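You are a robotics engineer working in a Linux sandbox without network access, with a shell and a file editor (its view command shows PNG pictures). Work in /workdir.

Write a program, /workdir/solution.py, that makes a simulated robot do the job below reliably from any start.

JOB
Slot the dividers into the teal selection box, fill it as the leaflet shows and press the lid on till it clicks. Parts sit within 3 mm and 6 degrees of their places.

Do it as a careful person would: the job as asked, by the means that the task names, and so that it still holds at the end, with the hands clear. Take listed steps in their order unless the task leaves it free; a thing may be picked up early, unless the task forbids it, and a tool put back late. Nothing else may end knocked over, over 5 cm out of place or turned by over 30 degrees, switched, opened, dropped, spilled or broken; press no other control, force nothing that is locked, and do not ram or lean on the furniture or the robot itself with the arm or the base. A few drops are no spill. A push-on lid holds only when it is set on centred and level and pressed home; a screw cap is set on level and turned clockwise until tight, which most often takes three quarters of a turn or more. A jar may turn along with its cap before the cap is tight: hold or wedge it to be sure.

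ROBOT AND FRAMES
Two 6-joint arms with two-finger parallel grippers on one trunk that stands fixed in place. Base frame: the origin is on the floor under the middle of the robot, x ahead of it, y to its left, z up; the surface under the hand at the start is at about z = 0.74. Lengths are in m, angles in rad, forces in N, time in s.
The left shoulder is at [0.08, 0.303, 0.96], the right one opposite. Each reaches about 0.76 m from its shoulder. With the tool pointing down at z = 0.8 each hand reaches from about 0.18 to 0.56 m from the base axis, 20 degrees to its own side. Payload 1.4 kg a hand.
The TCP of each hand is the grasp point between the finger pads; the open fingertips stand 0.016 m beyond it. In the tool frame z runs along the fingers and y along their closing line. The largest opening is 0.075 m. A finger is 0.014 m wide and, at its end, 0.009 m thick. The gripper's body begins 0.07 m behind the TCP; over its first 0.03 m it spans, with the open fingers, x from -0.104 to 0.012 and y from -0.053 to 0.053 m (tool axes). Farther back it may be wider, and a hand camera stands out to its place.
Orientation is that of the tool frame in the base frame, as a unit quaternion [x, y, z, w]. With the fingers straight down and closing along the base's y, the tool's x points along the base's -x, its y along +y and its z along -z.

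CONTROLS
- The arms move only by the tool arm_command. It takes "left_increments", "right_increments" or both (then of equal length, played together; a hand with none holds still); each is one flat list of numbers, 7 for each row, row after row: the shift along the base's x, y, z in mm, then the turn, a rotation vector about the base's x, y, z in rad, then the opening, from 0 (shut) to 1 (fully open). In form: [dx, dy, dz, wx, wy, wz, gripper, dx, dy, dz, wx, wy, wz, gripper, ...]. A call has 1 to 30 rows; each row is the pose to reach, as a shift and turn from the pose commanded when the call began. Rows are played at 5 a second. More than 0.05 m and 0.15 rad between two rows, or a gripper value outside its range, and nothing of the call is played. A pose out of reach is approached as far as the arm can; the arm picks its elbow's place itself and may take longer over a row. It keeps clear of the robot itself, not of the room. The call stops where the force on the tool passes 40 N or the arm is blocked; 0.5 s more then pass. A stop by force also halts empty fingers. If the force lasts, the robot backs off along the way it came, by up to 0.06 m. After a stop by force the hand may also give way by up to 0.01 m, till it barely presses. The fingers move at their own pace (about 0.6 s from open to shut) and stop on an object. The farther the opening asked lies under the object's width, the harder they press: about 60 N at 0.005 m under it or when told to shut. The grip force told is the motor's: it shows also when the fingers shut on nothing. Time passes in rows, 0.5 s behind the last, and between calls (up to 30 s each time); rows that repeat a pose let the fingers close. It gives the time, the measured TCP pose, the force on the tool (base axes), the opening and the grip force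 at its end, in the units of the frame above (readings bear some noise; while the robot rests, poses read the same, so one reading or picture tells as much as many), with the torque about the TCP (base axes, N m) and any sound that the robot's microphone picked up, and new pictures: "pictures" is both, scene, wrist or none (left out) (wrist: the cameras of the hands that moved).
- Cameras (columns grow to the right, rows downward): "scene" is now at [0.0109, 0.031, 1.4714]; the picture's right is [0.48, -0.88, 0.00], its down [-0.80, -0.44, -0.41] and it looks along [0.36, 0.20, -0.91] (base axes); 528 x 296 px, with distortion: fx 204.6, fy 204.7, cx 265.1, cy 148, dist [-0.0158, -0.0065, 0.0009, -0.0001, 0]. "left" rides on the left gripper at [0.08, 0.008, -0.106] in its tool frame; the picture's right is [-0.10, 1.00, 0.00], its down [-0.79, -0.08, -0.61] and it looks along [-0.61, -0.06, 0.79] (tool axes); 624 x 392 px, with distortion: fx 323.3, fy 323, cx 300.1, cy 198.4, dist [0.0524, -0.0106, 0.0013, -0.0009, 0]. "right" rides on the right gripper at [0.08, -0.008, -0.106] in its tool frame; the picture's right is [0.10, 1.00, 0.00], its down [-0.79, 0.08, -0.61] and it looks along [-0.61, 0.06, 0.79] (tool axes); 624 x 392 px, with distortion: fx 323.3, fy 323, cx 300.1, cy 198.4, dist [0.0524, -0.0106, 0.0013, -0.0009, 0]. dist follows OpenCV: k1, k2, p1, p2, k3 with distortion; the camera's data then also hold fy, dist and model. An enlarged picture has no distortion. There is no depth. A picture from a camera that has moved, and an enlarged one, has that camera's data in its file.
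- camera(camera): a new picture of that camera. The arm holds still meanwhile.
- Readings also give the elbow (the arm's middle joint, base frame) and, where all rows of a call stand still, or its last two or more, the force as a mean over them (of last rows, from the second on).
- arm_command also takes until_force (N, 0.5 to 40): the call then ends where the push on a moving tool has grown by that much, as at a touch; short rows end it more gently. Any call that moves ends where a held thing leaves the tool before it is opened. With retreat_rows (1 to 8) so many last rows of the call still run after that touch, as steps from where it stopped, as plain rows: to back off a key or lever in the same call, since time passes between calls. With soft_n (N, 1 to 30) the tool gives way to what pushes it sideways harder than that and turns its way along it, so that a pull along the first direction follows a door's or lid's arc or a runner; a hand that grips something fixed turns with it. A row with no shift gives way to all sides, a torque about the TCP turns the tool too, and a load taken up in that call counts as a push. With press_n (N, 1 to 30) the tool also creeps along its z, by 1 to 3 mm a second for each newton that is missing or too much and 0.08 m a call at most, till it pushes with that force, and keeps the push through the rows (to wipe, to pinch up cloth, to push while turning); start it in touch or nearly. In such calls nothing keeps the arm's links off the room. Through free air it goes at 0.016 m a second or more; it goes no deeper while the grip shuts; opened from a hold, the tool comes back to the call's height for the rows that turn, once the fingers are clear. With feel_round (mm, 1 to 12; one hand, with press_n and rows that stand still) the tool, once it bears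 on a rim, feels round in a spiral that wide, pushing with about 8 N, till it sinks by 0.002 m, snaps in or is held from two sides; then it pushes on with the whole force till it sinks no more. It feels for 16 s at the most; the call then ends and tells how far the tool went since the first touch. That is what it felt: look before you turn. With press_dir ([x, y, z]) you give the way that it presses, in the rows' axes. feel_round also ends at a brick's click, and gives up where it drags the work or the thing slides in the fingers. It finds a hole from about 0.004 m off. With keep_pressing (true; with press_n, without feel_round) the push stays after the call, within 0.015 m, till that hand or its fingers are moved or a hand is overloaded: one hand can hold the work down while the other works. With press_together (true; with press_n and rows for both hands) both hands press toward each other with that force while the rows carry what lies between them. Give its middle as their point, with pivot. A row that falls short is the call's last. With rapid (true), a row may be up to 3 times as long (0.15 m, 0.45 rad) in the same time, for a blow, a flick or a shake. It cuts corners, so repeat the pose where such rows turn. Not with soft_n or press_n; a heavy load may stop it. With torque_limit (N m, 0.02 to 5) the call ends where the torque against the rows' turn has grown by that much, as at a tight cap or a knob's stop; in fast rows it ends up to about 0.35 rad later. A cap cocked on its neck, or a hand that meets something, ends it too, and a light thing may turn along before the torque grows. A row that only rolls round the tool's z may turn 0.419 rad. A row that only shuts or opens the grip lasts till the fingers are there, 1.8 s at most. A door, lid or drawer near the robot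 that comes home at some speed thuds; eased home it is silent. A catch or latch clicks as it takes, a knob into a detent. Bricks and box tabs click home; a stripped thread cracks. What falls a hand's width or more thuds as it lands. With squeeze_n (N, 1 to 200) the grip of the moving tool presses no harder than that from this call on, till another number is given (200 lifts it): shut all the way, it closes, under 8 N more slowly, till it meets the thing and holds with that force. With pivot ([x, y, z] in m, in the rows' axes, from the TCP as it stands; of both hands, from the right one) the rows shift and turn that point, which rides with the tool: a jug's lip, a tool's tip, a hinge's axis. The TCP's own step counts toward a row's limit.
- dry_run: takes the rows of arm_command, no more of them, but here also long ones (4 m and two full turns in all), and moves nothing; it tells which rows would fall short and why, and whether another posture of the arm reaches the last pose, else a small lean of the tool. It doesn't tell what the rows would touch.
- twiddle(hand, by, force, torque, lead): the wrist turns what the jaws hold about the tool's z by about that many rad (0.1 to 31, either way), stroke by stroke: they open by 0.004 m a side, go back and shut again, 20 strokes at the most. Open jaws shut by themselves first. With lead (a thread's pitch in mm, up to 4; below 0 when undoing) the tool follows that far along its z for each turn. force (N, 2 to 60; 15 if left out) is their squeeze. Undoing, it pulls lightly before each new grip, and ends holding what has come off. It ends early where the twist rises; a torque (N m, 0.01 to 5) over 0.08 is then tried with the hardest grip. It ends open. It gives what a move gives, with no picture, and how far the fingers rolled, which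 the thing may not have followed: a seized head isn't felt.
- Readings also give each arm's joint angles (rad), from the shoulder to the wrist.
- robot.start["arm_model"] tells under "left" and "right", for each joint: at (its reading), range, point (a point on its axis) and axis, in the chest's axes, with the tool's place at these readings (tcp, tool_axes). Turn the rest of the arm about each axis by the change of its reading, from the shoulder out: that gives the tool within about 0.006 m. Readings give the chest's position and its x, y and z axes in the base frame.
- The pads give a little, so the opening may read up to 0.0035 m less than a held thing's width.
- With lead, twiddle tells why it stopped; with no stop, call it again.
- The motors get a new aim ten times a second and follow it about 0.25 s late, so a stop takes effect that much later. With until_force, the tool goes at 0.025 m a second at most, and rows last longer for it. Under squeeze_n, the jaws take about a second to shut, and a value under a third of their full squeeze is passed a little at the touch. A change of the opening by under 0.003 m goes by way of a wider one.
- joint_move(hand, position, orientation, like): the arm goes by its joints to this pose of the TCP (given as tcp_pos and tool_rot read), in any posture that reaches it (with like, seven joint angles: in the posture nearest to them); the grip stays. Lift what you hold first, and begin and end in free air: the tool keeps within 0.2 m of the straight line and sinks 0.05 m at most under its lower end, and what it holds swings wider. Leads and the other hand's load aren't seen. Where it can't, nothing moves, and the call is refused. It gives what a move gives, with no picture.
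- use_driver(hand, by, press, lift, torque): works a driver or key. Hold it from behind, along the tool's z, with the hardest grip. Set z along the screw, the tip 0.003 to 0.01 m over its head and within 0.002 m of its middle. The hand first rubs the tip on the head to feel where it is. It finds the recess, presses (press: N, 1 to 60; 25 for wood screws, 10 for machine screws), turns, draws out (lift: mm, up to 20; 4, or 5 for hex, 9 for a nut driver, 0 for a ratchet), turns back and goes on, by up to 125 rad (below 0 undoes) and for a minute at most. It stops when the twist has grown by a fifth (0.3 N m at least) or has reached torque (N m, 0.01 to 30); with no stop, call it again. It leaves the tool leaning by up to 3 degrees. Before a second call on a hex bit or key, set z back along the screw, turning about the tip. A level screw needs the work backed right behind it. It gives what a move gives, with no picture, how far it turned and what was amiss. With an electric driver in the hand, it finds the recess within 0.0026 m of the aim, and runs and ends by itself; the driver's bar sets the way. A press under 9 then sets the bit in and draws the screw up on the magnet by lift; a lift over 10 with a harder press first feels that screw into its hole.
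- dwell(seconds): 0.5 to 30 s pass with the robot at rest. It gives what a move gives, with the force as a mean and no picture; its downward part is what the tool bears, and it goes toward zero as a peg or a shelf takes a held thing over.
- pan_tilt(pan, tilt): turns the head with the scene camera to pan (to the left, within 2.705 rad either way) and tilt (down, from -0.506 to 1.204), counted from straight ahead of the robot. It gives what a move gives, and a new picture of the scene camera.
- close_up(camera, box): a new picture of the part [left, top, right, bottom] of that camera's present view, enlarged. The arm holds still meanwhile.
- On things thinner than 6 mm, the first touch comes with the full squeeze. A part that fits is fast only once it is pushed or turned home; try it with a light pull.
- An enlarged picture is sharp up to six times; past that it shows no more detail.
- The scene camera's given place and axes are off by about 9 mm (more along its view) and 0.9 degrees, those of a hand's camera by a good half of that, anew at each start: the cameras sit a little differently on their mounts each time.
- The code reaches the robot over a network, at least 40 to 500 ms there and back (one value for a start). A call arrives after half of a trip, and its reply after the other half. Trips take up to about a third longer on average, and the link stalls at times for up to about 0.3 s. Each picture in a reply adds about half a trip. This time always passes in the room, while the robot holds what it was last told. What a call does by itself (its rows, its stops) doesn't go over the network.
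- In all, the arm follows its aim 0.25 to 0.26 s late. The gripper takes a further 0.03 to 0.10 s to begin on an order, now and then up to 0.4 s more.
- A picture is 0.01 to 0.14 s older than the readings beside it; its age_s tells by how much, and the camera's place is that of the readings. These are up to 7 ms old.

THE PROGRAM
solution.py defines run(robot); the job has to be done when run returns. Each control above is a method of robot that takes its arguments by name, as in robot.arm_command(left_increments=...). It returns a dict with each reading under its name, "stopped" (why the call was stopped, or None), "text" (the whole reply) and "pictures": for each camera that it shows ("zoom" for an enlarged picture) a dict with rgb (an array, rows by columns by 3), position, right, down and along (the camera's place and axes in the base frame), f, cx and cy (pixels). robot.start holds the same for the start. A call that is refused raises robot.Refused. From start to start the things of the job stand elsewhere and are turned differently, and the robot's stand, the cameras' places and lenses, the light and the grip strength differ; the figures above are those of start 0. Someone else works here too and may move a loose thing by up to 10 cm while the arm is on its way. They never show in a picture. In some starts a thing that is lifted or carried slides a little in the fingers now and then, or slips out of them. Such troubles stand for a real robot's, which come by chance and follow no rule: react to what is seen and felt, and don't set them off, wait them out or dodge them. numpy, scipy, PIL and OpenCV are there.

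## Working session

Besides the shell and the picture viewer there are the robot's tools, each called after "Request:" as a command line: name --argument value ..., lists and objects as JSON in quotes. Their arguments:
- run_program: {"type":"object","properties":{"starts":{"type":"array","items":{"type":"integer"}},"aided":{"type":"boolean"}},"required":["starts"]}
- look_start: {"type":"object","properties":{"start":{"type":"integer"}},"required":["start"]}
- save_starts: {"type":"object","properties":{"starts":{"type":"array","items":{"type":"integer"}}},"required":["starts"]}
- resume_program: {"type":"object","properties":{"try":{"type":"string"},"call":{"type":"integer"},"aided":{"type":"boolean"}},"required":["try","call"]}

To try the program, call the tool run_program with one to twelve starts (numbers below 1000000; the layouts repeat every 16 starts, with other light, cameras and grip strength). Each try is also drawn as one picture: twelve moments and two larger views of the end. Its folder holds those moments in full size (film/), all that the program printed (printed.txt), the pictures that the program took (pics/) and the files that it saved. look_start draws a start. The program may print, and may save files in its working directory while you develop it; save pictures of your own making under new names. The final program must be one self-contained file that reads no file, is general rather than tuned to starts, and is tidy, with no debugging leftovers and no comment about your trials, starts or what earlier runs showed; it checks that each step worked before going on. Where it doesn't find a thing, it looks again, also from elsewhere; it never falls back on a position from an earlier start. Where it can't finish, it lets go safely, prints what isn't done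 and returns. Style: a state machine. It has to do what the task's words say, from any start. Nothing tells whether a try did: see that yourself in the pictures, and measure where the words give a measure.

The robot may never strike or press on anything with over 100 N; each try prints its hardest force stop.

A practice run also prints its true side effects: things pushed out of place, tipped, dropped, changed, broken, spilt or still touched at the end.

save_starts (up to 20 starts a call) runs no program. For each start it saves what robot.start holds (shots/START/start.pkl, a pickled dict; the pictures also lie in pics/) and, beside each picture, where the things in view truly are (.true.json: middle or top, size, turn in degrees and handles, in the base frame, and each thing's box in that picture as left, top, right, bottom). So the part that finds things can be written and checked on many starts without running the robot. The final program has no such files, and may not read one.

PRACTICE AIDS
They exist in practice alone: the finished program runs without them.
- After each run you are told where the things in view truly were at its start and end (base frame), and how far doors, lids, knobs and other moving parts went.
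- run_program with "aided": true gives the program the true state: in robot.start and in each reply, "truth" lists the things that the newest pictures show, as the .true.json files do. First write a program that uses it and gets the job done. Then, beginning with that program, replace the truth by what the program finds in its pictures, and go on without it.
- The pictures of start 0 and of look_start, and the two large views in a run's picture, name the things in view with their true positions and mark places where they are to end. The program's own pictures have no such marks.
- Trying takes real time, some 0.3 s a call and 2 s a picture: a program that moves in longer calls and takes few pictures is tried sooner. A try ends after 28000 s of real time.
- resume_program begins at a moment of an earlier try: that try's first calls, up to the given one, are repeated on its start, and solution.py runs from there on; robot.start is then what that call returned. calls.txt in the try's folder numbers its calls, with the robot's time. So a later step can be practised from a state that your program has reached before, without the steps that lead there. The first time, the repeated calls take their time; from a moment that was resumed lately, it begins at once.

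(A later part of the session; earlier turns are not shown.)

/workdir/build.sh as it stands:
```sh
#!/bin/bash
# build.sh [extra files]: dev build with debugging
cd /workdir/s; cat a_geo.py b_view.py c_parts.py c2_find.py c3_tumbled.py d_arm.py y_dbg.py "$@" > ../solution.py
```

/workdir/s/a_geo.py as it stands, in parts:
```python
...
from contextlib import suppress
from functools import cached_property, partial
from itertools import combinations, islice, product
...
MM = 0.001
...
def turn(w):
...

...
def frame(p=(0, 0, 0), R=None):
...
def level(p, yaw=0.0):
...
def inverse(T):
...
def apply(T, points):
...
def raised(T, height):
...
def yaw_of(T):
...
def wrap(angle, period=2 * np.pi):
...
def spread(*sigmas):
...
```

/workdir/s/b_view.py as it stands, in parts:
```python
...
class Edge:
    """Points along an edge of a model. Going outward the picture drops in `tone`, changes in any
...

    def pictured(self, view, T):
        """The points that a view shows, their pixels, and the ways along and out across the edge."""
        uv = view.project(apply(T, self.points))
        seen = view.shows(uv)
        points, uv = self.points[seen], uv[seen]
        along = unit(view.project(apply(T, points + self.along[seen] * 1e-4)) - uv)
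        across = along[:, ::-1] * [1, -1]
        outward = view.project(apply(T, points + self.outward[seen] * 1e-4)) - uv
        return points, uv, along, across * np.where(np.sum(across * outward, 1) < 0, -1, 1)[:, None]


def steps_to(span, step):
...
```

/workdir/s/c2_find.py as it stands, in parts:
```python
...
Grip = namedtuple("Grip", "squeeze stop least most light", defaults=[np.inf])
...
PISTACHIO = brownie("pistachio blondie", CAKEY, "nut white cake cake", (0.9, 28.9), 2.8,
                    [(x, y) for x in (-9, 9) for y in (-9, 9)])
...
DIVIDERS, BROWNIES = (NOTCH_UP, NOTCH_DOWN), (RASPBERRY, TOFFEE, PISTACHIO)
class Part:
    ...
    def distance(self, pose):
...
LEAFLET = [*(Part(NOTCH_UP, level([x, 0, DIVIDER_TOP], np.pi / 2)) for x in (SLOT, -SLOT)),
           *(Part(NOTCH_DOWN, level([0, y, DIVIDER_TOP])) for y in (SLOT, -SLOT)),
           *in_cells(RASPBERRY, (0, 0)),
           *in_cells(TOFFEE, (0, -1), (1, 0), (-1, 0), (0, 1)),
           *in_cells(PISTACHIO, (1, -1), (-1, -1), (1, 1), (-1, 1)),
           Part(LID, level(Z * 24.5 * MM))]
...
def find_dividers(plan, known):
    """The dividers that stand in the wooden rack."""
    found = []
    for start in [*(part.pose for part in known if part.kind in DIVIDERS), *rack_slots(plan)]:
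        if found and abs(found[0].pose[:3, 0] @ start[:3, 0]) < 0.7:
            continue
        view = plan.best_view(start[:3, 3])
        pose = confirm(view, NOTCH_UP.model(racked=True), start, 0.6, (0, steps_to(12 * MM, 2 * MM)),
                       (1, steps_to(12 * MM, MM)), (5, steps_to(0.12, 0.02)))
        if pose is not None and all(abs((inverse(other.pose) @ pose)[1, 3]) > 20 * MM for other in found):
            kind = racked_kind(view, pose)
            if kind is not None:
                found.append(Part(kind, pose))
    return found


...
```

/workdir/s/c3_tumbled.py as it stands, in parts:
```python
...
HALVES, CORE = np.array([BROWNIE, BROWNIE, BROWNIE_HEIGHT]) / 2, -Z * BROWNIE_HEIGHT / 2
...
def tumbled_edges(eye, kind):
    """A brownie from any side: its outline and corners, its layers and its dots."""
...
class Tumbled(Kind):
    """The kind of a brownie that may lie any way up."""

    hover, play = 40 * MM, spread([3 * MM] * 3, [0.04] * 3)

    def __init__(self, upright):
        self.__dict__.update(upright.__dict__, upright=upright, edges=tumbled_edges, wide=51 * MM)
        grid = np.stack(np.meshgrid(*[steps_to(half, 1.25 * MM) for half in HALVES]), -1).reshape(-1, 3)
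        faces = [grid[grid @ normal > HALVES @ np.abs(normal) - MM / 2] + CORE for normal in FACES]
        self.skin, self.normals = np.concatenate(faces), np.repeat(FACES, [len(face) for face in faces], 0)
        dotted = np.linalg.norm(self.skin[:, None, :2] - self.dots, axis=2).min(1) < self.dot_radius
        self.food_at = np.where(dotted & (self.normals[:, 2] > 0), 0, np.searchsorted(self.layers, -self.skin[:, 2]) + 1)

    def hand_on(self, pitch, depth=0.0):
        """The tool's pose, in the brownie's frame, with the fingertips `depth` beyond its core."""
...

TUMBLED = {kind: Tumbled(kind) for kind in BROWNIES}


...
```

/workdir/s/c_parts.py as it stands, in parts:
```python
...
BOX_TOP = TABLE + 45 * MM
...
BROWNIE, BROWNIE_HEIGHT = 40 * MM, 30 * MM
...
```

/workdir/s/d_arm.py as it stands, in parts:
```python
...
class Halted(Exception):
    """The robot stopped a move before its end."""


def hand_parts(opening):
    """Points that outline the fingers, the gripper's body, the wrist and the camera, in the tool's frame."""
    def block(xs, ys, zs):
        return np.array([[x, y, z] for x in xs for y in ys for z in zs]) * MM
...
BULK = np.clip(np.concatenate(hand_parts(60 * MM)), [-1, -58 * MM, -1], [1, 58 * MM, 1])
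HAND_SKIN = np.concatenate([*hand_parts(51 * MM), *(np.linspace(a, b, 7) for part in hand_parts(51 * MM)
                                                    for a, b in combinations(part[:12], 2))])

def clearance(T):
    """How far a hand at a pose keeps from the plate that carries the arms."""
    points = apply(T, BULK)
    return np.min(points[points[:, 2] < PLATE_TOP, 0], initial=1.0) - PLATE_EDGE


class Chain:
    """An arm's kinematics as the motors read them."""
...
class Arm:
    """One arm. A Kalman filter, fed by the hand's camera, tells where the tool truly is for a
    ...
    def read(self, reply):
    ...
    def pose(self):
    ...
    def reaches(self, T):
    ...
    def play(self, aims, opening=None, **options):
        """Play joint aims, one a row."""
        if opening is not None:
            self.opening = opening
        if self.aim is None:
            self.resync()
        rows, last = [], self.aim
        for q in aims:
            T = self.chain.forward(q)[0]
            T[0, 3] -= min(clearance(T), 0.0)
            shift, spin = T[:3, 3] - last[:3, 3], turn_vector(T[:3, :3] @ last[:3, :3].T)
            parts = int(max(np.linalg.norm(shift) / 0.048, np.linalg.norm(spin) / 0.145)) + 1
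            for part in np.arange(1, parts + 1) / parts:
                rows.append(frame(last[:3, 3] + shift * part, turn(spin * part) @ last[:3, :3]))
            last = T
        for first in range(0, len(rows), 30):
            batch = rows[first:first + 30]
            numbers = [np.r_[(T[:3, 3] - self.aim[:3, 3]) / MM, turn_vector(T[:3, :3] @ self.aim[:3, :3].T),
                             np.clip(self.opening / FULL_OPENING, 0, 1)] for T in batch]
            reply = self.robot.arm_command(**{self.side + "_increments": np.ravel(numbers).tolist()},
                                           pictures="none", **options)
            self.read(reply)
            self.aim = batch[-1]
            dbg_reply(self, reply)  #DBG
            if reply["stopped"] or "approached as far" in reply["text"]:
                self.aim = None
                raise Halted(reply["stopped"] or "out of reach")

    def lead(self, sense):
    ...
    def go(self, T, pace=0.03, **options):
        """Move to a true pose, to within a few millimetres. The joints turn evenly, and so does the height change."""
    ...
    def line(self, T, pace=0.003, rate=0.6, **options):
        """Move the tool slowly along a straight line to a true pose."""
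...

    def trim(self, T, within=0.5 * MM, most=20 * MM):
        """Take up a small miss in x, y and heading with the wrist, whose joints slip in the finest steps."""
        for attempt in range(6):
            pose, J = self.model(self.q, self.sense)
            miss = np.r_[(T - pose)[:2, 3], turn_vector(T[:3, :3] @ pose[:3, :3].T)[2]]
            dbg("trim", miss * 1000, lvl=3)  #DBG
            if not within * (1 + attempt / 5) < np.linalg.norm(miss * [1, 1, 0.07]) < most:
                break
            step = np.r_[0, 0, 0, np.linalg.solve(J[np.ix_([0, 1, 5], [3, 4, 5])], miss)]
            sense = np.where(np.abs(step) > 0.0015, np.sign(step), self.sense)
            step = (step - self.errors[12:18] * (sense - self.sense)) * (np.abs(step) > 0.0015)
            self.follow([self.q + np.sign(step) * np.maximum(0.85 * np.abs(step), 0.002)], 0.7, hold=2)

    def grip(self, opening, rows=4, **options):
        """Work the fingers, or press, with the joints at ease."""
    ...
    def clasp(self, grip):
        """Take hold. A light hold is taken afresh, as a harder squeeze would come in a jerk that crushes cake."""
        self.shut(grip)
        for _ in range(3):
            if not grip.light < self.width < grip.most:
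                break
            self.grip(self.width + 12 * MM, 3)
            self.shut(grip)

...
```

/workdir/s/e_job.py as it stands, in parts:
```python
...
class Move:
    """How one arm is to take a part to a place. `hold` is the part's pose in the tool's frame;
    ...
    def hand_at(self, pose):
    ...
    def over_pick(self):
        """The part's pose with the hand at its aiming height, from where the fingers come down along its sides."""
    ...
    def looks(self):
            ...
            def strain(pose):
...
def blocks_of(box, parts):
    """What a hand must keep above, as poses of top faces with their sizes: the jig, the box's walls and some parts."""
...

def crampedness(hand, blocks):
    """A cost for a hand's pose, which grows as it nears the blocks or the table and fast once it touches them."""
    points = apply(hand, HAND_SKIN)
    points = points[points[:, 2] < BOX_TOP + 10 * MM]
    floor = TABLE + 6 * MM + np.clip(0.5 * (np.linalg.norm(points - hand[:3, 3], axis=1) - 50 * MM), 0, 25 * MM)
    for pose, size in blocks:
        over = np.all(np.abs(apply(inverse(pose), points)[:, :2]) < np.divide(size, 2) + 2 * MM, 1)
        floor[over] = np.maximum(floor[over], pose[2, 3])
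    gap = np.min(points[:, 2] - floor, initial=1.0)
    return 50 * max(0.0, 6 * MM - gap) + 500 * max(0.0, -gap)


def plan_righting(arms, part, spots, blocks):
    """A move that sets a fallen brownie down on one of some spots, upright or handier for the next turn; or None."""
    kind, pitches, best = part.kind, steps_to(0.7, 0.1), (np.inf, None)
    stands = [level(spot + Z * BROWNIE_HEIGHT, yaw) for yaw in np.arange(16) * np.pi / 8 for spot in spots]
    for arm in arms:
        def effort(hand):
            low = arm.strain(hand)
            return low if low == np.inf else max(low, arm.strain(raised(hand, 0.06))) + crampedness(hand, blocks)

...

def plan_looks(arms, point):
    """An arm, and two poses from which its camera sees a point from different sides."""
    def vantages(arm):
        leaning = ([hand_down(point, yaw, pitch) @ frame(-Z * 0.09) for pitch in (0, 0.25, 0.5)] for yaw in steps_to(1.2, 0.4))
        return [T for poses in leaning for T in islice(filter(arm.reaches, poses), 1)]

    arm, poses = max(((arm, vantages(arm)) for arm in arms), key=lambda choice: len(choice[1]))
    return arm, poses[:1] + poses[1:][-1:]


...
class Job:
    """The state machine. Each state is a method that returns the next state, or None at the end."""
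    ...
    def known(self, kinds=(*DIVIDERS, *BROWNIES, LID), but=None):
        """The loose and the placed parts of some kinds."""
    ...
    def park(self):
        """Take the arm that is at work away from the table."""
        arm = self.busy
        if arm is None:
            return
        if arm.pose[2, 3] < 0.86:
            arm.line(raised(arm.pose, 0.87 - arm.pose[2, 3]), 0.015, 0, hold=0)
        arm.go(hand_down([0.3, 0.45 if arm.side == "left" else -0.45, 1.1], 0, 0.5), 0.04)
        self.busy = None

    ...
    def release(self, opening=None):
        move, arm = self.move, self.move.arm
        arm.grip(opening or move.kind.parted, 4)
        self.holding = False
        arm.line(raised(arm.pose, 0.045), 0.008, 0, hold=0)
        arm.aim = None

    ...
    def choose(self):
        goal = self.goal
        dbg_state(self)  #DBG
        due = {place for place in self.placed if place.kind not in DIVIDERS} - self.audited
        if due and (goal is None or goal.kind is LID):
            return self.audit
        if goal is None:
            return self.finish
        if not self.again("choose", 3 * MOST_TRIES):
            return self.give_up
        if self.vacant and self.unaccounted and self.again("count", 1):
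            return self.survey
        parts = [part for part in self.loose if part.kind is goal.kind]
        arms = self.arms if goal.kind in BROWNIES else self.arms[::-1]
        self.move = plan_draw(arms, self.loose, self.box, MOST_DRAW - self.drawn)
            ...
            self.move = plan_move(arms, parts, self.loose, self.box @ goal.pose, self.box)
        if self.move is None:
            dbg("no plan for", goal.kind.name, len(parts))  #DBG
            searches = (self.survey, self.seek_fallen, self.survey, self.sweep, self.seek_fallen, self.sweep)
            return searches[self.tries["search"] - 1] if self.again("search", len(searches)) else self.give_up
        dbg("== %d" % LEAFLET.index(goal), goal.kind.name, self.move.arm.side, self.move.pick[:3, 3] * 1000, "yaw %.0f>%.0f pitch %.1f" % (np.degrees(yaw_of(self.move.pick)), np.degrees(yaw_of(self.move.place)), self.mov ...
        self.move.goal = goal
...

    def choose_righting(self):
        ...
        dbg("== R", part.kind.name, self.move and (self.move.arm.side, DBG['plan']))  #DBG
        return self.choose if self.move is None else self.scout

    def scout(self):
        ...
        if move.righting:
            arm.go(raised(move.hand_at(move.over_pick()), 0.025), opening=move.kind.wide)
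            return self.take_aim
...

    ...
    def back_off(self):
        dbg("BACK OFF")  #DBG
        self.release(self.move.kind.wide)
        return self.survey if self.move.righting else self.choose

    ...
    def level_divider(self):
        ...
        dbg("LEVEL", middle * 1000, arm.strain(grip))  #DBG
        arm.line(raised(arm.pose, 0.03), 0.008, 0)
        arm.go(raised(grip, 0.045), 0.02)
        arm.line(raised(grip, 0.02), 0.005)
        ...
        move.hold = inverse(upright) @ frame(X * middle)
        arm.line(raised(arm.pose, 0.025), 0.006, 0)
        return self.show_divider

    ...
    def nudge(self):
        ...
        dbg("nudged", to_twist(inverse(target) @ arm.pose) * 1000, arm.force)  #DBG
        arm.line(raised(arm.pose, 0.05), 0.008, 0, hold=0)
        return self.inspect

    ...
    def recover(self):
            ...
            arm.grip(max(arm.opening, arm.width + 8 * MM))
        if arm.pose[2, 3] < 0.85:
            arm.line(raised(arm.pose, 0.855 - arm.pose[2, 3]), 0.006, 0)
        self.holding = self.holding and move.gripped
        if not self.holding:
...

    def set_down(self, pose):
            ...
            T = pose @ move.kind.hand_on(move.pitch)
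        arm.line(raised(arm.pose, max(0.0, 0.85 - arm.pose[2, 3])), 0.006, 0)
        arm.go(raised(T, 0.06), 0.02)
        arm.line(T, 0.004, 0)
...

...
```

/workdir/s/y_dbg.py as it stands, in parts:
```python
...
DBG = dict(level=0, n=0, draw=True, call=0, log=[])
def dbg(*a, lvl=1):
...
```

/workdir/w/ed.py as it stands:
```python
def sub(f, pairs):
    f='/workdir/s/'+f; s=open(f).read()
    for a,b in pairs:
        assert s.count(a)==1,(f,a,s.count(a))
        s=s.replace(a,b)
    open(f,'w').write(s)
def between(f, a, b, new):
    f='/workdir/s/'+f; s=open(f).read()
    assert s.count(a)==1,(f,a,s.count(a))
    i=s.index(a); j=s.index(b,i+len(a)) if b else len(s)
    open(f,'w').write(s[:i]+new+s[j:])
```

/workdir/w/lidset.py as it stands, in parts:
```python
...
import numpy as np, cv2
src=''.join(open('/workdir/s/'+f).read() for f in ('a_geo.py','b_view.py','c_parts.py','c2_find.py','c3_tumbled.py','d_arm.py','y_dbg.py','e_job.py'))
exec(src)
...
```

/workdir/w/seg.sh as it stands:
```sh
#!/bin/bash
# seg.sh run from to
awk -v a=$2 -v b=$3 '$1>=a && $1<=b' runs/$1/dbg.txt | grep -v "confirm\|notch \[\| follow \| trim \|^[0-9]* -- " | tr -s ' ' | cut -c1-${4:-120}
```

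```bash
cd /workdir; grep -v "follow\|trim" runs/060_start279/dbg.txt | awk '$1==40' | tr -s ' ' | grep "confirm.* 770\. *\]\|notch" | cut -c1-130 | head -50; w/seg.sh 060_start279 60 80 150| grep "found\|=="; ls runs/060_start279/pics | sed -n '30,70p' | grep png | tr '\n' ' '
```

```text
40 confirm [505.4 165.8 770. ] [491.1 160.1 769.8] share 0.18 n 13
40 confirm [507.6 187.7 770. ] [493.5 180.5 769.6] share 0.16 n 12
40 confirm [509.7 209.6 770. ] [521.4 205.7 770. ] share 0.09 n 7
40 confirm [511.9 231.5 770. ] [509.6 244.2 770.2] share 0.18 n 13
40 confirm [514.1 253.4 770. ] [510.2 244.4 769.7] share 0.19 n 14
40 confirm [516.3 275.3 770. ] [505.8 287.6 769.5] share 0.23 n 17
40 confirm [518.5 297.2 770. ] [511.8 290. 770.2] share 0.15 n 11
40 confirm [577.6 224.9 770. ] [564.9 229.5 769.6] share 0.11 n 8
40 confirm [555.7 227.1 770. ] [542.6 217. 769.7] share 0.19 n 14
40 confirm [533.8 229.3 770. ] [536.8 216.5 770. ] share 0.41 n 30
40 confirm [511.9 231.5 770. ] [497.8 222.7 770.1] share 0.31 n 23
40 confirm [490. 233.7 770. ] [479.3 225.4 769.7] share 0.35 n 26
40 confirm [468.1 235.9 770. ] [479.3 225.4 769.7] share 0.35 n 26
40 confirm [446.3 238.1 770. ] [454. 226.1 770. ] share 0.15 n 11
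40 confirm [313.3 226.9 770. ] [326. 218.7 769.9] share 0.32 n 24
40 confirm [334.7 232. 770. ] [324.3 229.6 769.9] share 0.25 n 16
40 confirm [356.1 237.2 770. ] [361.2 226.1 770.1] share 0.23 n 14
40 confirm [377.4 242.3 770. ] [369. 228.5 770.2] share 0.23 n 17
40 confirm [398.8 247.5 770. ] [395.2 231.5 770. ] share 0.16 n 12
40 confirm [420.2 252.6 770. ] [417.2 239.7 769.6] share 0.20 n 15
40 confirm [441.6 257.8 770. ] [457.5 246.5 770.1] share 0.26 n 19
40 confirm [392.9 178.1 770. ] [398.2 176.4 769.6] share 0.26 n 17
40 confirm [387.7 199.5 770. ] [385.4 188.7 770.3] share 0.35 n 21
40 confirm [382.6 220.9 770. ] [386.6 228.8 769.9] share 0.34 n 21
40 confirm [377.4 242.3 770. ] [374.4 229.2 770. ] share 0.25 n 14
40 confirm [372.3 263.7 770. ] [380.3 273.2 770.1] share 0.93 n 54
40 notch [380.3 273.2 770.1] 0.02
40 confirm [367.1 285.1 770. ] [362. 277.9 769.3] share 0.73 n 41
40 confirm [362. 306.5 770. ] [372.6 296.3 770.4] share 0.20 n 10
40 confirm [ 280.6 -424.8 770. ] [ 274.2 -410.8 769.7] share 0.20 n 15
40 confirm [ 282.5 -402.9 770. ] [ 274.4 -391.1 770.1] share 0.23 n 17
40 confirm [ 284.4 -381. 770. ] [ 274.4 -383.8 770.2] share 0.26 n 19
40 confirm [ 286.2 -359. 770. ] [ 274.6 -355.1 769.2] share 0.31 n 23
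40 confirm [ 288.1 -337.1 770. ] [ 288.6 -330.2 769.8] share 0.18 n 13
40 confirm [ 290. -315.2 770. ] [ 286.3 -307. 769.9] share 0.39 n 29
40 confirm [ 291.8 -293.3 770. ] [ 291.6 -296.9 770.1] share 0.16 n 12
40 found [('notch-d', [380, 273, 770])]
40 survey ['lid', 'notch-d', 'raspber', 'toffee ', 'toffee ', 'toffee ', 'toffee ', 'pistach', 'pistach', 'pistach', 'pistach']
40 no plan for notch-up divider 0
60 found []
62 found []
65 found []
67 found []
69 found [('notch-d', [337, -367, 771]), ('notch-d', [304, -364, 771]), ('notch-u', [272, -361, 772]), ('notch-u', [239, -358, 772])]
69 == 0 notch-up divider right [ 271.6 -361.2 771.5] yaw 85>90 pitch 0.0
71 found [('notch-d', [338, -370, 771]), ('notch-d', [306, -366, 771]), ('notch-u', [273, -364, 772])]
034_right.png 036_right.png 038_right.png 041_zoom.png 042_zoom.png 043_zoom.png 044_zoom.png 045_zoom.png 046_zoom.png 047_zoom.png 048_zoom.png 049_zoom.png 051_zoom.png 052_zoom.png 053_zoom.png 054_zoom.png 055_zoom.png 056_zoom.png 057_zoom.png 058_zoom.png 060_zoom.png 
```

```bash
cd /workdir; python3 - <<'P'
import sys; sys.path.insert(0,'w')
from ed import *
sub('c2_find.py',[('''    """The dividers that stand in the wooden rack."""
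''','''    """The dividers that stand in the wooden rack. The tray's rim beside toffee looks much the same, and is passed over."""
'''),('''        if found and abs(found[0].pose[:3, 0] @ start[:3, 0]) < 0.7:
            continue
''','''        at_tray = any(part.kind in BROWNIES and part.distance(start) < 80 * MM for part in known)
        if at_tray or found and abs(found[0].pose[:3, 0] @ start[:3, 0]) < 0.7:
            continue
''')])
P
cat > w/drops.py <<'P'
import glob,re,numpy as np
rows=[]
for d in sorted(glob.glob('runs/04[5-9]_*')+glob.glob('runs/05[56]_*')+glob.glob('runs/060_*')):
    L=open(d+'/dbg.txt').read().split('\n'); cur=None
    for l in L:
        m=re.match(r'(\d+) == (\d+|R) (\w+).*pitch (-?[\d.]+)',l)
        if m: cur=dict(run=d[5:],n=m[1],kind=m[3],pitch=float(m[4]),cl=[],w=None,drop='',R=m[2]=='R'); rows.append(cur)
        if cur is None: continue
        m=re.match(r'\d+ clasp ([\d.]+)/([\d.]+)',l)
        if m and cur['w'] is None: cur['cl'].append((float(m[1]),float(m[2])))
        m=re.match(r'\d+ grasp off \[(.*)\] width ([\d.]+) ([\d.-]+)',l)
        if m: cur['w']=float(m[2]); cur['f']=float(m[3]); cur['off']=m[1].split()
        m=re.match(r'\d+ RECOVER ([\d.]+)',l)
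        if m and cur['w'] and not cur['drop'] and float(m[1])<cur['w']-2: cur['drop']='%s@%s'%(m[1][:4],l.split()[0])
for fam,ks,bins in (('fudgy',('raspberry','toffee'),[30,34,35,36,36.5,37.5,38.4,41]),('cakey',('pistachio',),[30,38,38.5,39,39.35,39.8,43])):
    R=[r for r in rows if r['kind'] in ks and r['w'] and not r['R']]
    print(fam,len(R))
    for a,b in zip(bins,bins[1:]):
        s=[r for r in R if a<=r['w']<b]; print('  ',a,b,len(s),'drops',sum(bool(r['drop']) for r in s))
    for r in R:
        if r['drop']: print('     ',r['run'],r['n'],r['pitch'],r['cl'],r['drop'],r['off'][2])
P
python3 w/drops.py
```

```text
Traceback (most recent call last):
  File "/workdir/w/drops.py", line 4, in <module>
    L=open(d+'/dbg.txt').read().split('\n'); cur=None
      ~~~~^^^^^^^^^^^^^^
FileNotFoundError: [Errno 2] No such file or directory: 'runs/046_start224/dbg.txt'
```

```bash
cd /workdir; sed -i "s/^for d in sorted(\(.*\)):$/for d in [d for d in sorted(\1) if glob.glob(d+'\/dbg.txt')]:/" w/drops.py; python3 w/drops.py
```

```text
fudgy 300
   30 34 36 drops 0
   34 35 73 drops 2
   35 36 144 drops 2
   36 36.5 12 drops 0
   36.5 37.5 27 drops 2
   37.5 38.4 5 drops 2
   38.4 41 3 drops 1
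      045_start201 183 0.3 [(39.7, 0.4), (34.8, 2.6), (34.8, 3.1)] 31.8@195 0.9
      045_start212 200 0.0 [(39.0, 3.7), (34.5, 2.6), (34.5, 3.3)] 32.0@213 -1.5
      045_start221 165 0.0 [(37.6, 2.7), (37.5, 0.9)] 32.0@180 -1.8
      049_start241 240 0.3 [(39.7, 1.4), (36.9, 0.9), (36.9, 1.3)] 31.6@251 1.5
      049_start241 289 0.3 [(40.1, 0.1), (37.3, 1.0), (37.3, 1.1)] 30.0@304 1.
      049_start247 158 0.3 [(37.7, 0.9), (37.7, 0.8)] 35.3@173 0.7
      056_start261 223 0.0 [(41.3, 0.0), (35.4, 2.8), (35.4, 2.4)] 32.8@236 -0.4
      056_start271 215 0.0 [(39.6, 4.3), (35.2, 2.0), (35.2, 3.0)] 33.0@226 -0.5
      060_start275 182 0.0 [(39.8, 0.1), (37.1, 1.0), (37.1, 0.8), (37.0, 3.5), (37.0, 1.7), (38.8, 0.8), (38.8, 1.0), (38.8, 1.1), (38.8, 0.9), (38.8, 1.0), (38.8, 1.4), (38.8, 1.3)] 31.0@206 1.
cakey 233
   30 38 12 drops 0
   38 38.5 61 drops 2
   38.5 39 49 drops 3
   39 39.35 97 drops 0
   39.35 39.8 14 drops 0
   39.8 43 0 drops 0
      049_start236 427 0.0 [(38.9, 4.5), (38.5, 4.3)] 10.3@442 -0.5
      049_start244 370 0.2 [(39.4, 6.7), (38.7, 3.6), (38.7, 3.6)] 23.0@381 -0.3
      056_start266 404 0.0 [(40.0, 0.2), (38.2, 6.0), (38.2, 5.7)] 23.0@417 -1.2
      060_start277 389 0.2 [(39.8, 1.1), (37.8, 5.8), (38.2, 5.6)] 22.5@403 -0.4
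      060_start283 455 0.0 [(39.9, 4.0), (39.5, 1.8), (38.7, 3.9), (38.7, 3.0)] 33.0@473 2.7
```

```bash
cd /workdir; python3 - <<'P'
import sys; sys.path.insert(0,'w')
from ed import *
sub('d_arm.py',[('''    """The robot stopped a move before its end."""
''','''    """The robot stopped a move before its end."""


class FellShort(Halted):
    """A pose was out of the arm's reach."""
'''),
('''                raise Halted(reply["stopped"] or "out of reach")
''','''                raise Halted(reply["stopped"]) if reply["stopped"] else FellShort()
'''),
('''    def trim(self, T,''','''    def rise(self, height, pace=0.008):
        """Move straight up, as far as the arm reaches."""
        if height > 0:
            with suppress(FellShort):
                self.line(raised(self.pose, height), pace, 0, hold=0)

    def trim(self, T,'''),
('''            if not grip.light < self.width < grip.most:
''','''            if not grip.light < self.width < grip.most + 1.5 * MM:
''')])
sub('b_view.py',[('''    def pictured(self, view, T):
''','''    def moved(self, T):
        along, outward = (v @ T[:3, :3].T for v in (self.along, self.outward))
        return Edge(apply(T, self.points), along, outward, self.tone, self.least, self.line, self.span)

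    def pictured(self, view, T):
''')])
sub('c3_tumbled.py',[('''TUMBLED = {kind: Tumbled(kind) for kind in BROWNIES}
''','''class Edgewise(Tumbled):
    """The same in a frame that is rolled by a quarter turn, so that the fingers close on its top and bottom."""

    def __init__(self, upright, sense):
        super().__init__(upright)
        self.roll = frame(CORE, turn(X * sense * np.pi / 2)) @ frame(-CORE)
        self.turns, self.halves, self.corners = [np.eye(4)], HALVES[[0, 2, 1]], apply(self.roll, self.corners)
        self.wide -= BROWNIE - BROWNIE_HEIGHT
        self.grip = Grip(self.grip.squeeze, *np.multiply(self.grip[1:], BROWNIE_HEIGHT / BROWNIE))

    def model(self):
        return lambda eye: [edge.moved(self.roll) for edge in tumbled_edges(apply(inverse(self.roll), eye), self)]


TUMBLED = {kind: Tumbled(kind) for kind in BROWNIES}
EDGEWISE = {kind: [Edgewise(kind, sense) for sense in (1, -1)] for kind in BROWNIES}
'''),('''    hover, play = 40 * MM, spread([3 * MM] * 3, [0.04] * 3)
''','''    hover, play, halves = 40 * MM, spread([3 * MM] * 3, [0.04] * 3), HALVES
''')])
between('e_job.py','def plan_righting(','def plan_looks(','''def plan_righting(arms, fallen, spots, blocks):
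    """A move that sets a fallen brownie down on one of some spots, upright or handier for the next turn; or None."""
    pitches, best = steps_to(0.7, 0.1), (np.inf, None)
    stands = [level(spot + Z * BROWNIE_HEIGHT, yaw) for yaw in np.arange(16) * np.pi / 8 for spot in spots]
    parts = [fallen, *(Part(kind, fallen.pose @ inverse(kind.roll)) for kind in EDGEWISE[fallen.kind.upright])]
    picks = [(part, part.pose @ T) for part in parts for T in part.kind.turns if abs((part.pose @ T)[2, 1]) < 0.7]
    for arm in arms:
        def effort(hand):
            low = arm.strain(hand)
            return low if low == np.inf else max(low, arm.strain(raised(hand, 0.06))) + crampedness(hand, blocks)

        ends = np.array([[effort(T @ fallen.kind.hand_on(pitch)) for T in stands] for pitch in pitches])
        # Left tilted, it must be gripped next with the hand leaning far towards its top, either way round.
        sequels = [0, *(np.minimum(ends[near], np.roll(ends[far], len(stands) // 2)).clip(0, 9) + 3
                        for near, far in ((1, -2), (-2, 1)))]
        for (part, pick), pitch, shallow in product(picks, pitches, (0, 0.5, 1)):
            kind, slant = part.kind, np.arctan2(-pick[2, 0], pick[2, 2]) + pitch
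            depth = shallow * (6 * MM - 1 / np.abs(turn(Y * slant)[2] / kind.halves).max())
            cost = effort(pick @ kind.hand_on(slant, depth)) - 50 * depth + 4 * pick[2, 1] ** 2 + 0.3 * pitch ** 2
            for end, end_costs in zip(pitches, ends):
                tilt = wrap(slant - end)
                lean, quarters = abs(wrap(tilt, np.pi / 2)), round(tilt / (np.pi / 2))
                totals = end_costs + (sequels[np.sign(quarters)] + 3 * (abs(quarters) > 1) if part is fallen else 4.5)
                total = totals.min() + cost + 0.3 * end ** 2 + 8 * lean ** 3 + lean
                if total < best[0] and lean < 0.5:
                    stand = stands[totals.argmin()]
                    place = stand @ frame(CORE, turn(Y * tilt)) @ frame(-CORE)
                    sunk = stand[2, 3] - BROWNIE_HEIGHT - apply(place, kind.corners)[:, 2].min()
                    best = (total, Move(arm, part, pick, raised(place, sunk + MM), slant, depth))
                    DBG['plan'] = '%s cost %.1f lying %.2f pitch %.1f>%.1f yaw %.1f>%.1f tilt %.2f depth %d pick %.1f roll %.2f' % (type(kind).__name__[0], total, slant - pitch, pitch, end, np.arctan2(-pick[0, 1], pick[1, 1]), yaw_of(stand), tilt, depth * 1000, cost, pick[2, 1])  #DBG
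    return best[1]


''')
sub('e_job.py',[('''        if arm.pose[2, 3] < 0.86:
            arm.line(raised(arm.pose, 0.87 - arm.pose[2, 3]), 0.015, 0, hold=0)
''','''        arm.rise(0.87 - arm.pose[2, 3], 0.015)
'''),
('''        arm.line(raised(arm.pose, 0.045), 0.008, 0, hold=0)
        arm.aim = None''','''        arm.rise(0.045)
        arm.aim = None'''),
('''        arm.line(raised(arm.pose, 0.05), 0.008, 0, hold=0)
''','''        arm.rise(0.05)
'''),
('''        if arm.pose[2, 3] < 0.85:
            arm.line(raised(arm.pose, 0.855 - arm.pose[2, 3]), 0.006, 0)
''','''        arm.rise(0.855 - arm.pose[2, 3], 0.006)
'''),
('''        arm.line(raised(arm.pose, max(0.0, 0.85 - arm.pose[2, 3])), 0.006, 0)
''','''        arm.rise(0.85 - arm.pose[2, 3], 0.006)
'''),
('''        arm.line(raised(arm.pose, 0.03), 0.008, 0)
''','''        arm.rise(0.03)
'''),
('''        arm.line(raised(arm.pose, 0.025), 0.006, 0)
''','''        arm.rise(0.025, 0.006)
'''),
('''raised(move.hand_at(move.over_pick()), 0.025), opening''','''raised(move.hand_at(move.over_pick()), 0.02), opening'''),
('''        return self.choose if self.move is None else self.scout
''','''        if self.move is None:
            return self.choose
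        self.loose[-1] = self.move.part
        return self.scout
''')])
P
cat > s/x23.py <<'P'

rng = np.random.default_rng(int(time.time() * 1000) % 100000)
_carry, _plan_move = Job.carry, plan_move
DROPS = set(rng.choice(np.arange(5, 9), 1).tolist() + rng.choice(np.arange(9, 13), 2, replace=False).tolist())
def carry(self):
    move, arm = self.move, self.move.arm
    n = LEAFLET.index(move.goal)
    if n not in DROPS: return _carry(self)
    DROPS.discard(n)
    for tilt in (1.3, 1.2, 1.1, 1.0, 0.9, 0.8):
        opts = []
        for s in (1, -1):
            for k in range(4):
                P = level(self.place[:3, 3] * [1, 1, 0] + Z * (BOX_TOP + 0.026), yaw_of(self.box) + k * np.pi / 2) @ frame(R=turn(Y * s * tilt)) @ frame(-CORE)
                T = move.hand_at(P)
                if -0.95 < move.pitch - s * tilt < 1.05 and arm.reaches(T) and arm.reaches(raised(T, 0.03)) and crampedness(T, blocks_of(self.box, self.known())) < 0.3: opts.append(T)
        if opts: break
    else: return _carry(self)
    T = opts[rng.integers(len(opts))]
    arm.go(raised(T, 0.03), 0.02); arm.line(T, 0.004)
    arm.grip(0.05, 5)
    dbg('DROPPED', move.kind.name, n, tilt)
    self.holding = False; arm.rise(0.04)
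    return self.survey
Job.carry = carry
_choose = Job.choose
def choose(self):
    if not DROPS and not self.unaccounted and self.goal is not None and LEAFLET.index(self.goal) > 12: self.park(); return None
    return _choose(self)
Job.choose = choose
P
./build.sh e_job.py x23.py; cat > w/plan1.py <<'P'
import sys; sys.path.insert(0,'/workdir/w')
from lidset import *
import time
class Rb:
    def dwell(s,**k): return None
def load(path):
    d = pickle.load(open(path, 'rb')); job = Job.__new__(Job); job.__dict__.update(d); job.arms = []
    for a in d['arms']:
        arm = Arm.__new__(Arm); arm.__dict__.update(a); arm.chain = Chain.__new__(Chain); arm.chain.__dict__.update(a['chain']); job.arms.append(arm)
    kinds = {p.kind.name: p.kind for p in LEAFLET}
    job.loose = [Part(kinds[n], T) for n, T in d['loose']]; job.placed = {LEAFLET[e[0]]:None for e in d['placed']}
    return job
job=load('/workdir/runs/060_start283/state455.pkl')
goal=job.goal
for name,R,dz in (('side x',turn(Y*np.pi/2),20),('side y',turn(X*np.pi/2),20),('rolled',turn(X*0.7)@turn(Y*np.pi/2),38),('upside',turn(X*np.pi),15)):
    core=apply(job.box@goal.pose,[0,0,-0.03+dz*MM])
    part=Part(TUMBLED[PISTACHIO],frame(core,R)@frame(-CORE)); t=time.time()
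    m=plan_righting(job.arms,part,job.vacant[:3],blocks_of(job.box,job.known()))
    print(name,m.arm.side,DBG['plan'],round(time.time()-t,1), m.kind.wide, np.round(m.kind.grip,4))
    e=m.looks(apply(inverse(m.pick),core+[0,0.05,0.15])); pts=apply(m.pick,np.concatenate([x.points for x in e]))
    e2=part.kind.model()(apply(inverse(part.pose),core+[0,0.05,0.15])); print(len(pts),np.abs(np.sort(pts,0)-np.sort(apply(part.pose,np.concatenate([x.points for x in e2])),0)).max(), apply(m.place,m.kind.corners)[:,2].min(), np.round(m.hand_at(m.pick)[:3,:3],1).tolist())
P
python3 w/plan1.py
```

```text
side x left T cost 4.8 lying 1.57 pitch 0.0>0.0 yaw -0.0>1.2 tilt 1.57 depth -14 pick 1.8 roll 0.00 21.0 0.051000000000000004 [1.5 0.  0.  0.  0. ]
66 0.0 0.7436277178472972 [[-1.0, 0.0, 0.0], [0.0, 1.0, 0.0], [0.0, 0.0, -1.0]]
side y left T cost 4.8 lying 1.57 pitch 0.0>0.0 yaw -1.6>1.2 tilt 1.57 depth -14 pick 1.8 roll -0.00 22.0 0.051000000000000004 [1.5 0.  0.  0.  0. ]
77 1.1102230246251565e-16 0.7436277178472972 [[0.0, 1.0, -0.0], [1.0, -0.0, 0.0], [0.0, -0.0, -1.0]]
rolled right T cost 4.7 lying 1.57 pitch -0.5>0.7 yaw -0.0>0.4 tilt 0.37 depth -16 pick 3.5 roll 0.64 23.0 0.051000000000000004 [1.5 0.  0.  0.  0. ]
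77 0.0 0.7436277178472972 [[-0.9, 0.0, -0.5], [-0.3, 0.8, 0.6], [0.4, 0.6, -0.7]]
upside left T cost 13.1 lying 3.14 pitch 0.0>0.0 yaw -1.6>0.0 tilt -3.14 depth -9 pick 7.1 roll -0.00 20.7 0.051000000000000004 [1.5 0.  0.  0.  0. ]
66 6.938893903907228e-18 0.7436277178472972 [[-0.0, 1.0, -0.0], [1.0, 0.0, 0.0], [0.0, -0.0, -1.0]]
```

```bash
cd /workdir; python3 - <<'P'
import sys; sys.path.insert(0,'w')
from ed import *
sub('e_job.py',[('def plan_righting(arms, fallen, spots, blocks):','def plan_righting(arms, fallen, spots, blocks, failures):'),
('''upright or handier for the next turn; or None."""''','''upright or handier for the next turn; or None.
    `failures` counts the grips of each kind that have failed on it."""'''),
('''            cost = effort(pick @ kind.hand_on(slant, depth)) - 50 * depth + 4 * pick[2, 1] ** 2 + 0.3 * pitch ** 2
''','''            cost = effort(pick @ kind.hand_on(slant, depth)) - 50 * depth + 4 * pick[2, 1] ** 2 + 0.3 * pitch ** 2
            cost += 2 * failures[kind]
'''),
('if part is fallen else 4.5)','if part is fallen else 3.3)'),
('blocks_of(self.box, self.known()))','blocks_of(self.box, self.known()), self.tries)'),
('''        dbg("BACK OFF")  #DBG
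''','''        dbg("BACK OFF")  #DBG
        self.tries[self.move.kind] += 1
''')])
P
sed -i 's/job.known()))$/job.known()),Counter())/' w/plan1.py; python3 w/plan1.py; ./build.sh e_job.py x23.py
```

```text
side x left T cost 4.8 lying 1.57 pitch 0.0>0.0 yaw -0.0>1.2 tilt 1.57 depth -14 pick 1.8 roll 0.00 16.8 0.051000000000000004 [1.5 0.  0.  0.  0. ]
66 0.0 0.7436277178472972 [[-1.0, 0.0, 0.0], [0.0, 1.0, 0.0], [0.0, 0.0, -1.0]]
side y left T cost 4.8 lying 1.57 pitch 0.0>0.0 yaw -1.6>1.2 tilt 1.57 depth -14 pick 1.8 roll -0.00 15.3 0.051000000000000004 [1.5 0.  0.  0.  0. ]
77 1.1102230246251565e-16 0.7436277178472972 [[0.0, 1.0, -0.0], [1.0, -0.0, 0.0], [0.0, -0.0, -1.0]]
rolled left E cost 3.7 lying 2.27 pitch 0.0>0.6 yaw -1.6>0.0 tilt 1.67 depth 0 pick 0.2 roll 0.00 16.1 0.041 [1.5 0.  0.  0.  0. ]
77 1.1102230246251565e-16 0.7436277178472972 [[-0.0, 1.0, 0.0], [1.0, 0.0, -0.0], [-0.0, 0.0, -1.0]]
upside left T cost 13.1 lying 3.14 pitch 0.0>0.0 yaw -1.6>0.0 tilt -3.14 depth -9 pick 7.1 roll -0.00 16.4 0.051000000000000004 [1.5 0.  0.  0.  0. ]
66 6.938893903907228e-18 0.7436277178472972 [[-0.0, 1.0, -0.0], [1.0, 0.0, 0.0], [0.0, -0.0, -1.0]]
```

```bash
cd /workdir; python3 - <<'P'
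import sys; sys.path.insert(0,'w')
from ed import *
between('d_arm.py','HAND_SKIN = ','def clearance','''

@cache
def hand_skin(opening):
    """Points all over the hand."""
    parts = hand_parts(opening)
    return np.concatenate([*parts, *(np.linspace(a, b, 7) for part in parts for a, b in combinations(part[:12], 2))])


''')
sub('a_geo.py',[('import cached_property, partial','import cache, cached_property, partial')])
sub('e_job.py',[('def crampedness(hand, blocks):','def crampedness(hand, opening, blocks):'),('apply(hand, HAND_SKIN)','apply(hand, hand_skin(opening))'),
('''        def effort(hand):
            low = arm.strain(hand)
            return low if low == np.inf else max(low, arm.strain(raised(hand, 0.06))) + crampedness(hand, blocks)
''','''        def effort(hand, opening=fallen.kind.wide):
            low = arm.strain(hand)
            return low if low == np.inf else max(low, arm.strain(raised(hand, 0.06))) + crampedness(hand, opening, blocks)
'''),
('''            cost = effort(pick @ kind.hand_on(slant, depth)) - 50 * depth + 4 * pick[2, 1] ** 2 + 0.3 * pitch ** 2
            cost += 2 * failures[kind]
''','''            cost = effort(pick @ kind.hand_on(slant, depth), kind.wide)
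            cost += 2 * failures[kind] + 4 * pick[2, 1] ** 2 + 0.3 * pitch ** 2 - 50 * depth
''')])
P
sed -i 's/crampedness(T, blocks_of/crampedness(T, 0.051, blocks_of/' s/x23.py; grep -n -B3 -A12 "^BULK" s/d_arm.py; python3 w/plan1.py | grep cost; ./build.sh e_job.py x23.py
```

```text
30-                      np.r_[block([88], (-16, 16), [-120]), block([0], (-16, 16), [-200])]]
31-
32-
33:BULK = np.clip(np.concatenate(hand_parts(60 * MM)), [-1, -58 * MM, -1], [1, 58 * MM, 1])
34-
35-
36-@cache
37-def hand_skin(opening):
38-    """Points all over the hand."""
39-    parts = hand_parts(opening)
40-    return np.concatenate([*parts, *(np.linspace(a, b, 7) for part in parts for a, b in combinations(part[:12], 2))])
41-
42-
43-def clearance(T):
44-    """How far a hand at a pose keeps from the plate that carries the arms."""
45-    points = apply(T, BULK)
side x left E cost 4.4 lying 1.57 pitch 0.0>0.0 yaw -1.6>0.0 tilt 1.57 depth -14 pick 1.1 roll 0.00 17.4 0.041 [1.5 0.  0.  0.  0. ]
side y left E cost 4.4 lying 0.00 pitch 0.0>0.0 yaw -0.0>0.0 tilt 0.00 depth -14 pick 1.1 roll 0.00 14.5 0.041 [1.5 0.  0.  0.  0. ]
rolled left E cost 3.6 lying 2.27 pitch 0.0>0.6 yaw -1.6>0.0 tilt 1.67 depth 0 pick 0.1 roll 0.00 15.6 0.041 [1.5 0.  0.  0.  0. ]
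upside left T cost 13.1 lying 3.14 pitch 0.0>0.0 yaw -1.6>0.0 tilt -3.14 depth -9 pick 7.1 roll -0.00 13.5 0.051000000000000004 [1.5 0.  0.  0.  0. ]
```

```bash
cd /workdir && ls && cat final.sh build.sh && wc -l s/* && cat s/x23.py
```

```text
build.sh
final.sh
final_046.py
pics
res.sh
runs
s
s_bak_025
s_bak_028
s_bak_030
s_bak_035
s_bak_042
s_bak_045
s_bak_049
s_bak_056
s_bak_059
shots
solution.py
start0
w
#!/bin/bash
# final.sh: the program without its debugging
cd /workdir/s
python3 - <<'P'
import re
parts=[open(f).read().strip('\n') for f in ('a_geo.py','b_view.py','c_parts.py','c2_find.py','c3_tumbled.py','d_arm.py','e_job.py')]
lines=[l for l in '\n\n\n'.join(parts).split('\n') if '#DBG' not in l]
open('/workdir/solution.py','w').write('\n'.join(lines).rstrip('\n')+'\n')
P
cd /workdir; python3 w/lint.py; grep -n -i "dbg\|pickle\|open(" solution.py; wc -l solution.py
#!/bin/bash
# build.sh [extra files]: dev build with debugging
cd /workdir/s; cat a_geo.py b_view.py c_parts.py c2_find.py c3_tumbled.py d_arm.py y_dbg.py "$@" > ../solution.py
    94 s/a_geo.py
   191 s/b_view.py
   356 s/c2_find.py
   139 s/c3_tumbled.py
    91 s/c_parts.py
   347 s/d_arm.py
   993 s/e_job.py
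    29 s/x1.py
    17 s/x10.py
    21 s/x11.py
    26 s/x12.py
    12 s/x13.py
    45 s/x14.py
     3 s/x15.py
    22 s/x16.py
    29 s/x17.py
    14 s/x18.py
    52 s/x19.py
    36 s/x2.py
    22 s/x20.py
    24 s/x21.py
     9 s/x22.py
    30 s/x23.py
    18 s/x3.py
    27 s/x4.py
     9 s/x5.py
    35 s/x6.py
     8 s/x7.py
    28 s/x8.py
    23 s/x9.py
    48 s/x_common.py
    71 s/y_dbg.py
  2869 total

rng = np.random.default_rng(int(time.time() * 1000) % 100000)
_carry, _plan_move = Job.carry, plan_move
DROPS = set(rng.choice(np.arange(5, 9), 1).tolist() + rng.choice(np.arange(9, 13), 2, replace=False).tolist())
def carry(self):
    move, arm = self.move, self.move.arm
    n = LEAFLET.index(move.goal)
    if n not in DROPS: return _carry(self)
    DROPS.discard(n)
    for tilt in (1.3, 1.2, 1.1, 1.0, 0.9, 0.8):
        opts = []
        for s in (1, -1):
            for k in range(4):
                P = level(self.place[:3, 3] * [1, 1, 0] + Z * (BOX_TOP + 0.026), yaw_of(self.box) + k * np.pi / 2) @ frame(R=turn(Y * s * tilt)) @ frame(-CORE)
                T = move.hand_at(P)
                if -0.95 < move.pitch - s * tilt < 1.05 and arm.reaches(T) and arm.reaches(raised(T, 0.03)) and crampedness(T, 0.051, blocks_of(self.box, self.known())) < 0.3: opts.append(T)
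        if opts: break
    else: return _carry(self)
    T = opts[rng.integers(len(opts))]
    arm.go(raised(T, 0.03), 0.02); arm.line(T, 0.004)
    arm.grip(0.05, 5)
    dbg('DROPPED', move.kind.name, n, tilt)
    self.holding = False; arm.rise(0.04)
    return self.survey
Job.carry = carry
_choose = Job.choose
def choose(self):
    if not DROPS and not self.unaccounted and self.goal is not None and LEAFLET.index(self.goal) > 12: self.park(); return None
    return _choose(self)
Job.choose = choose
```

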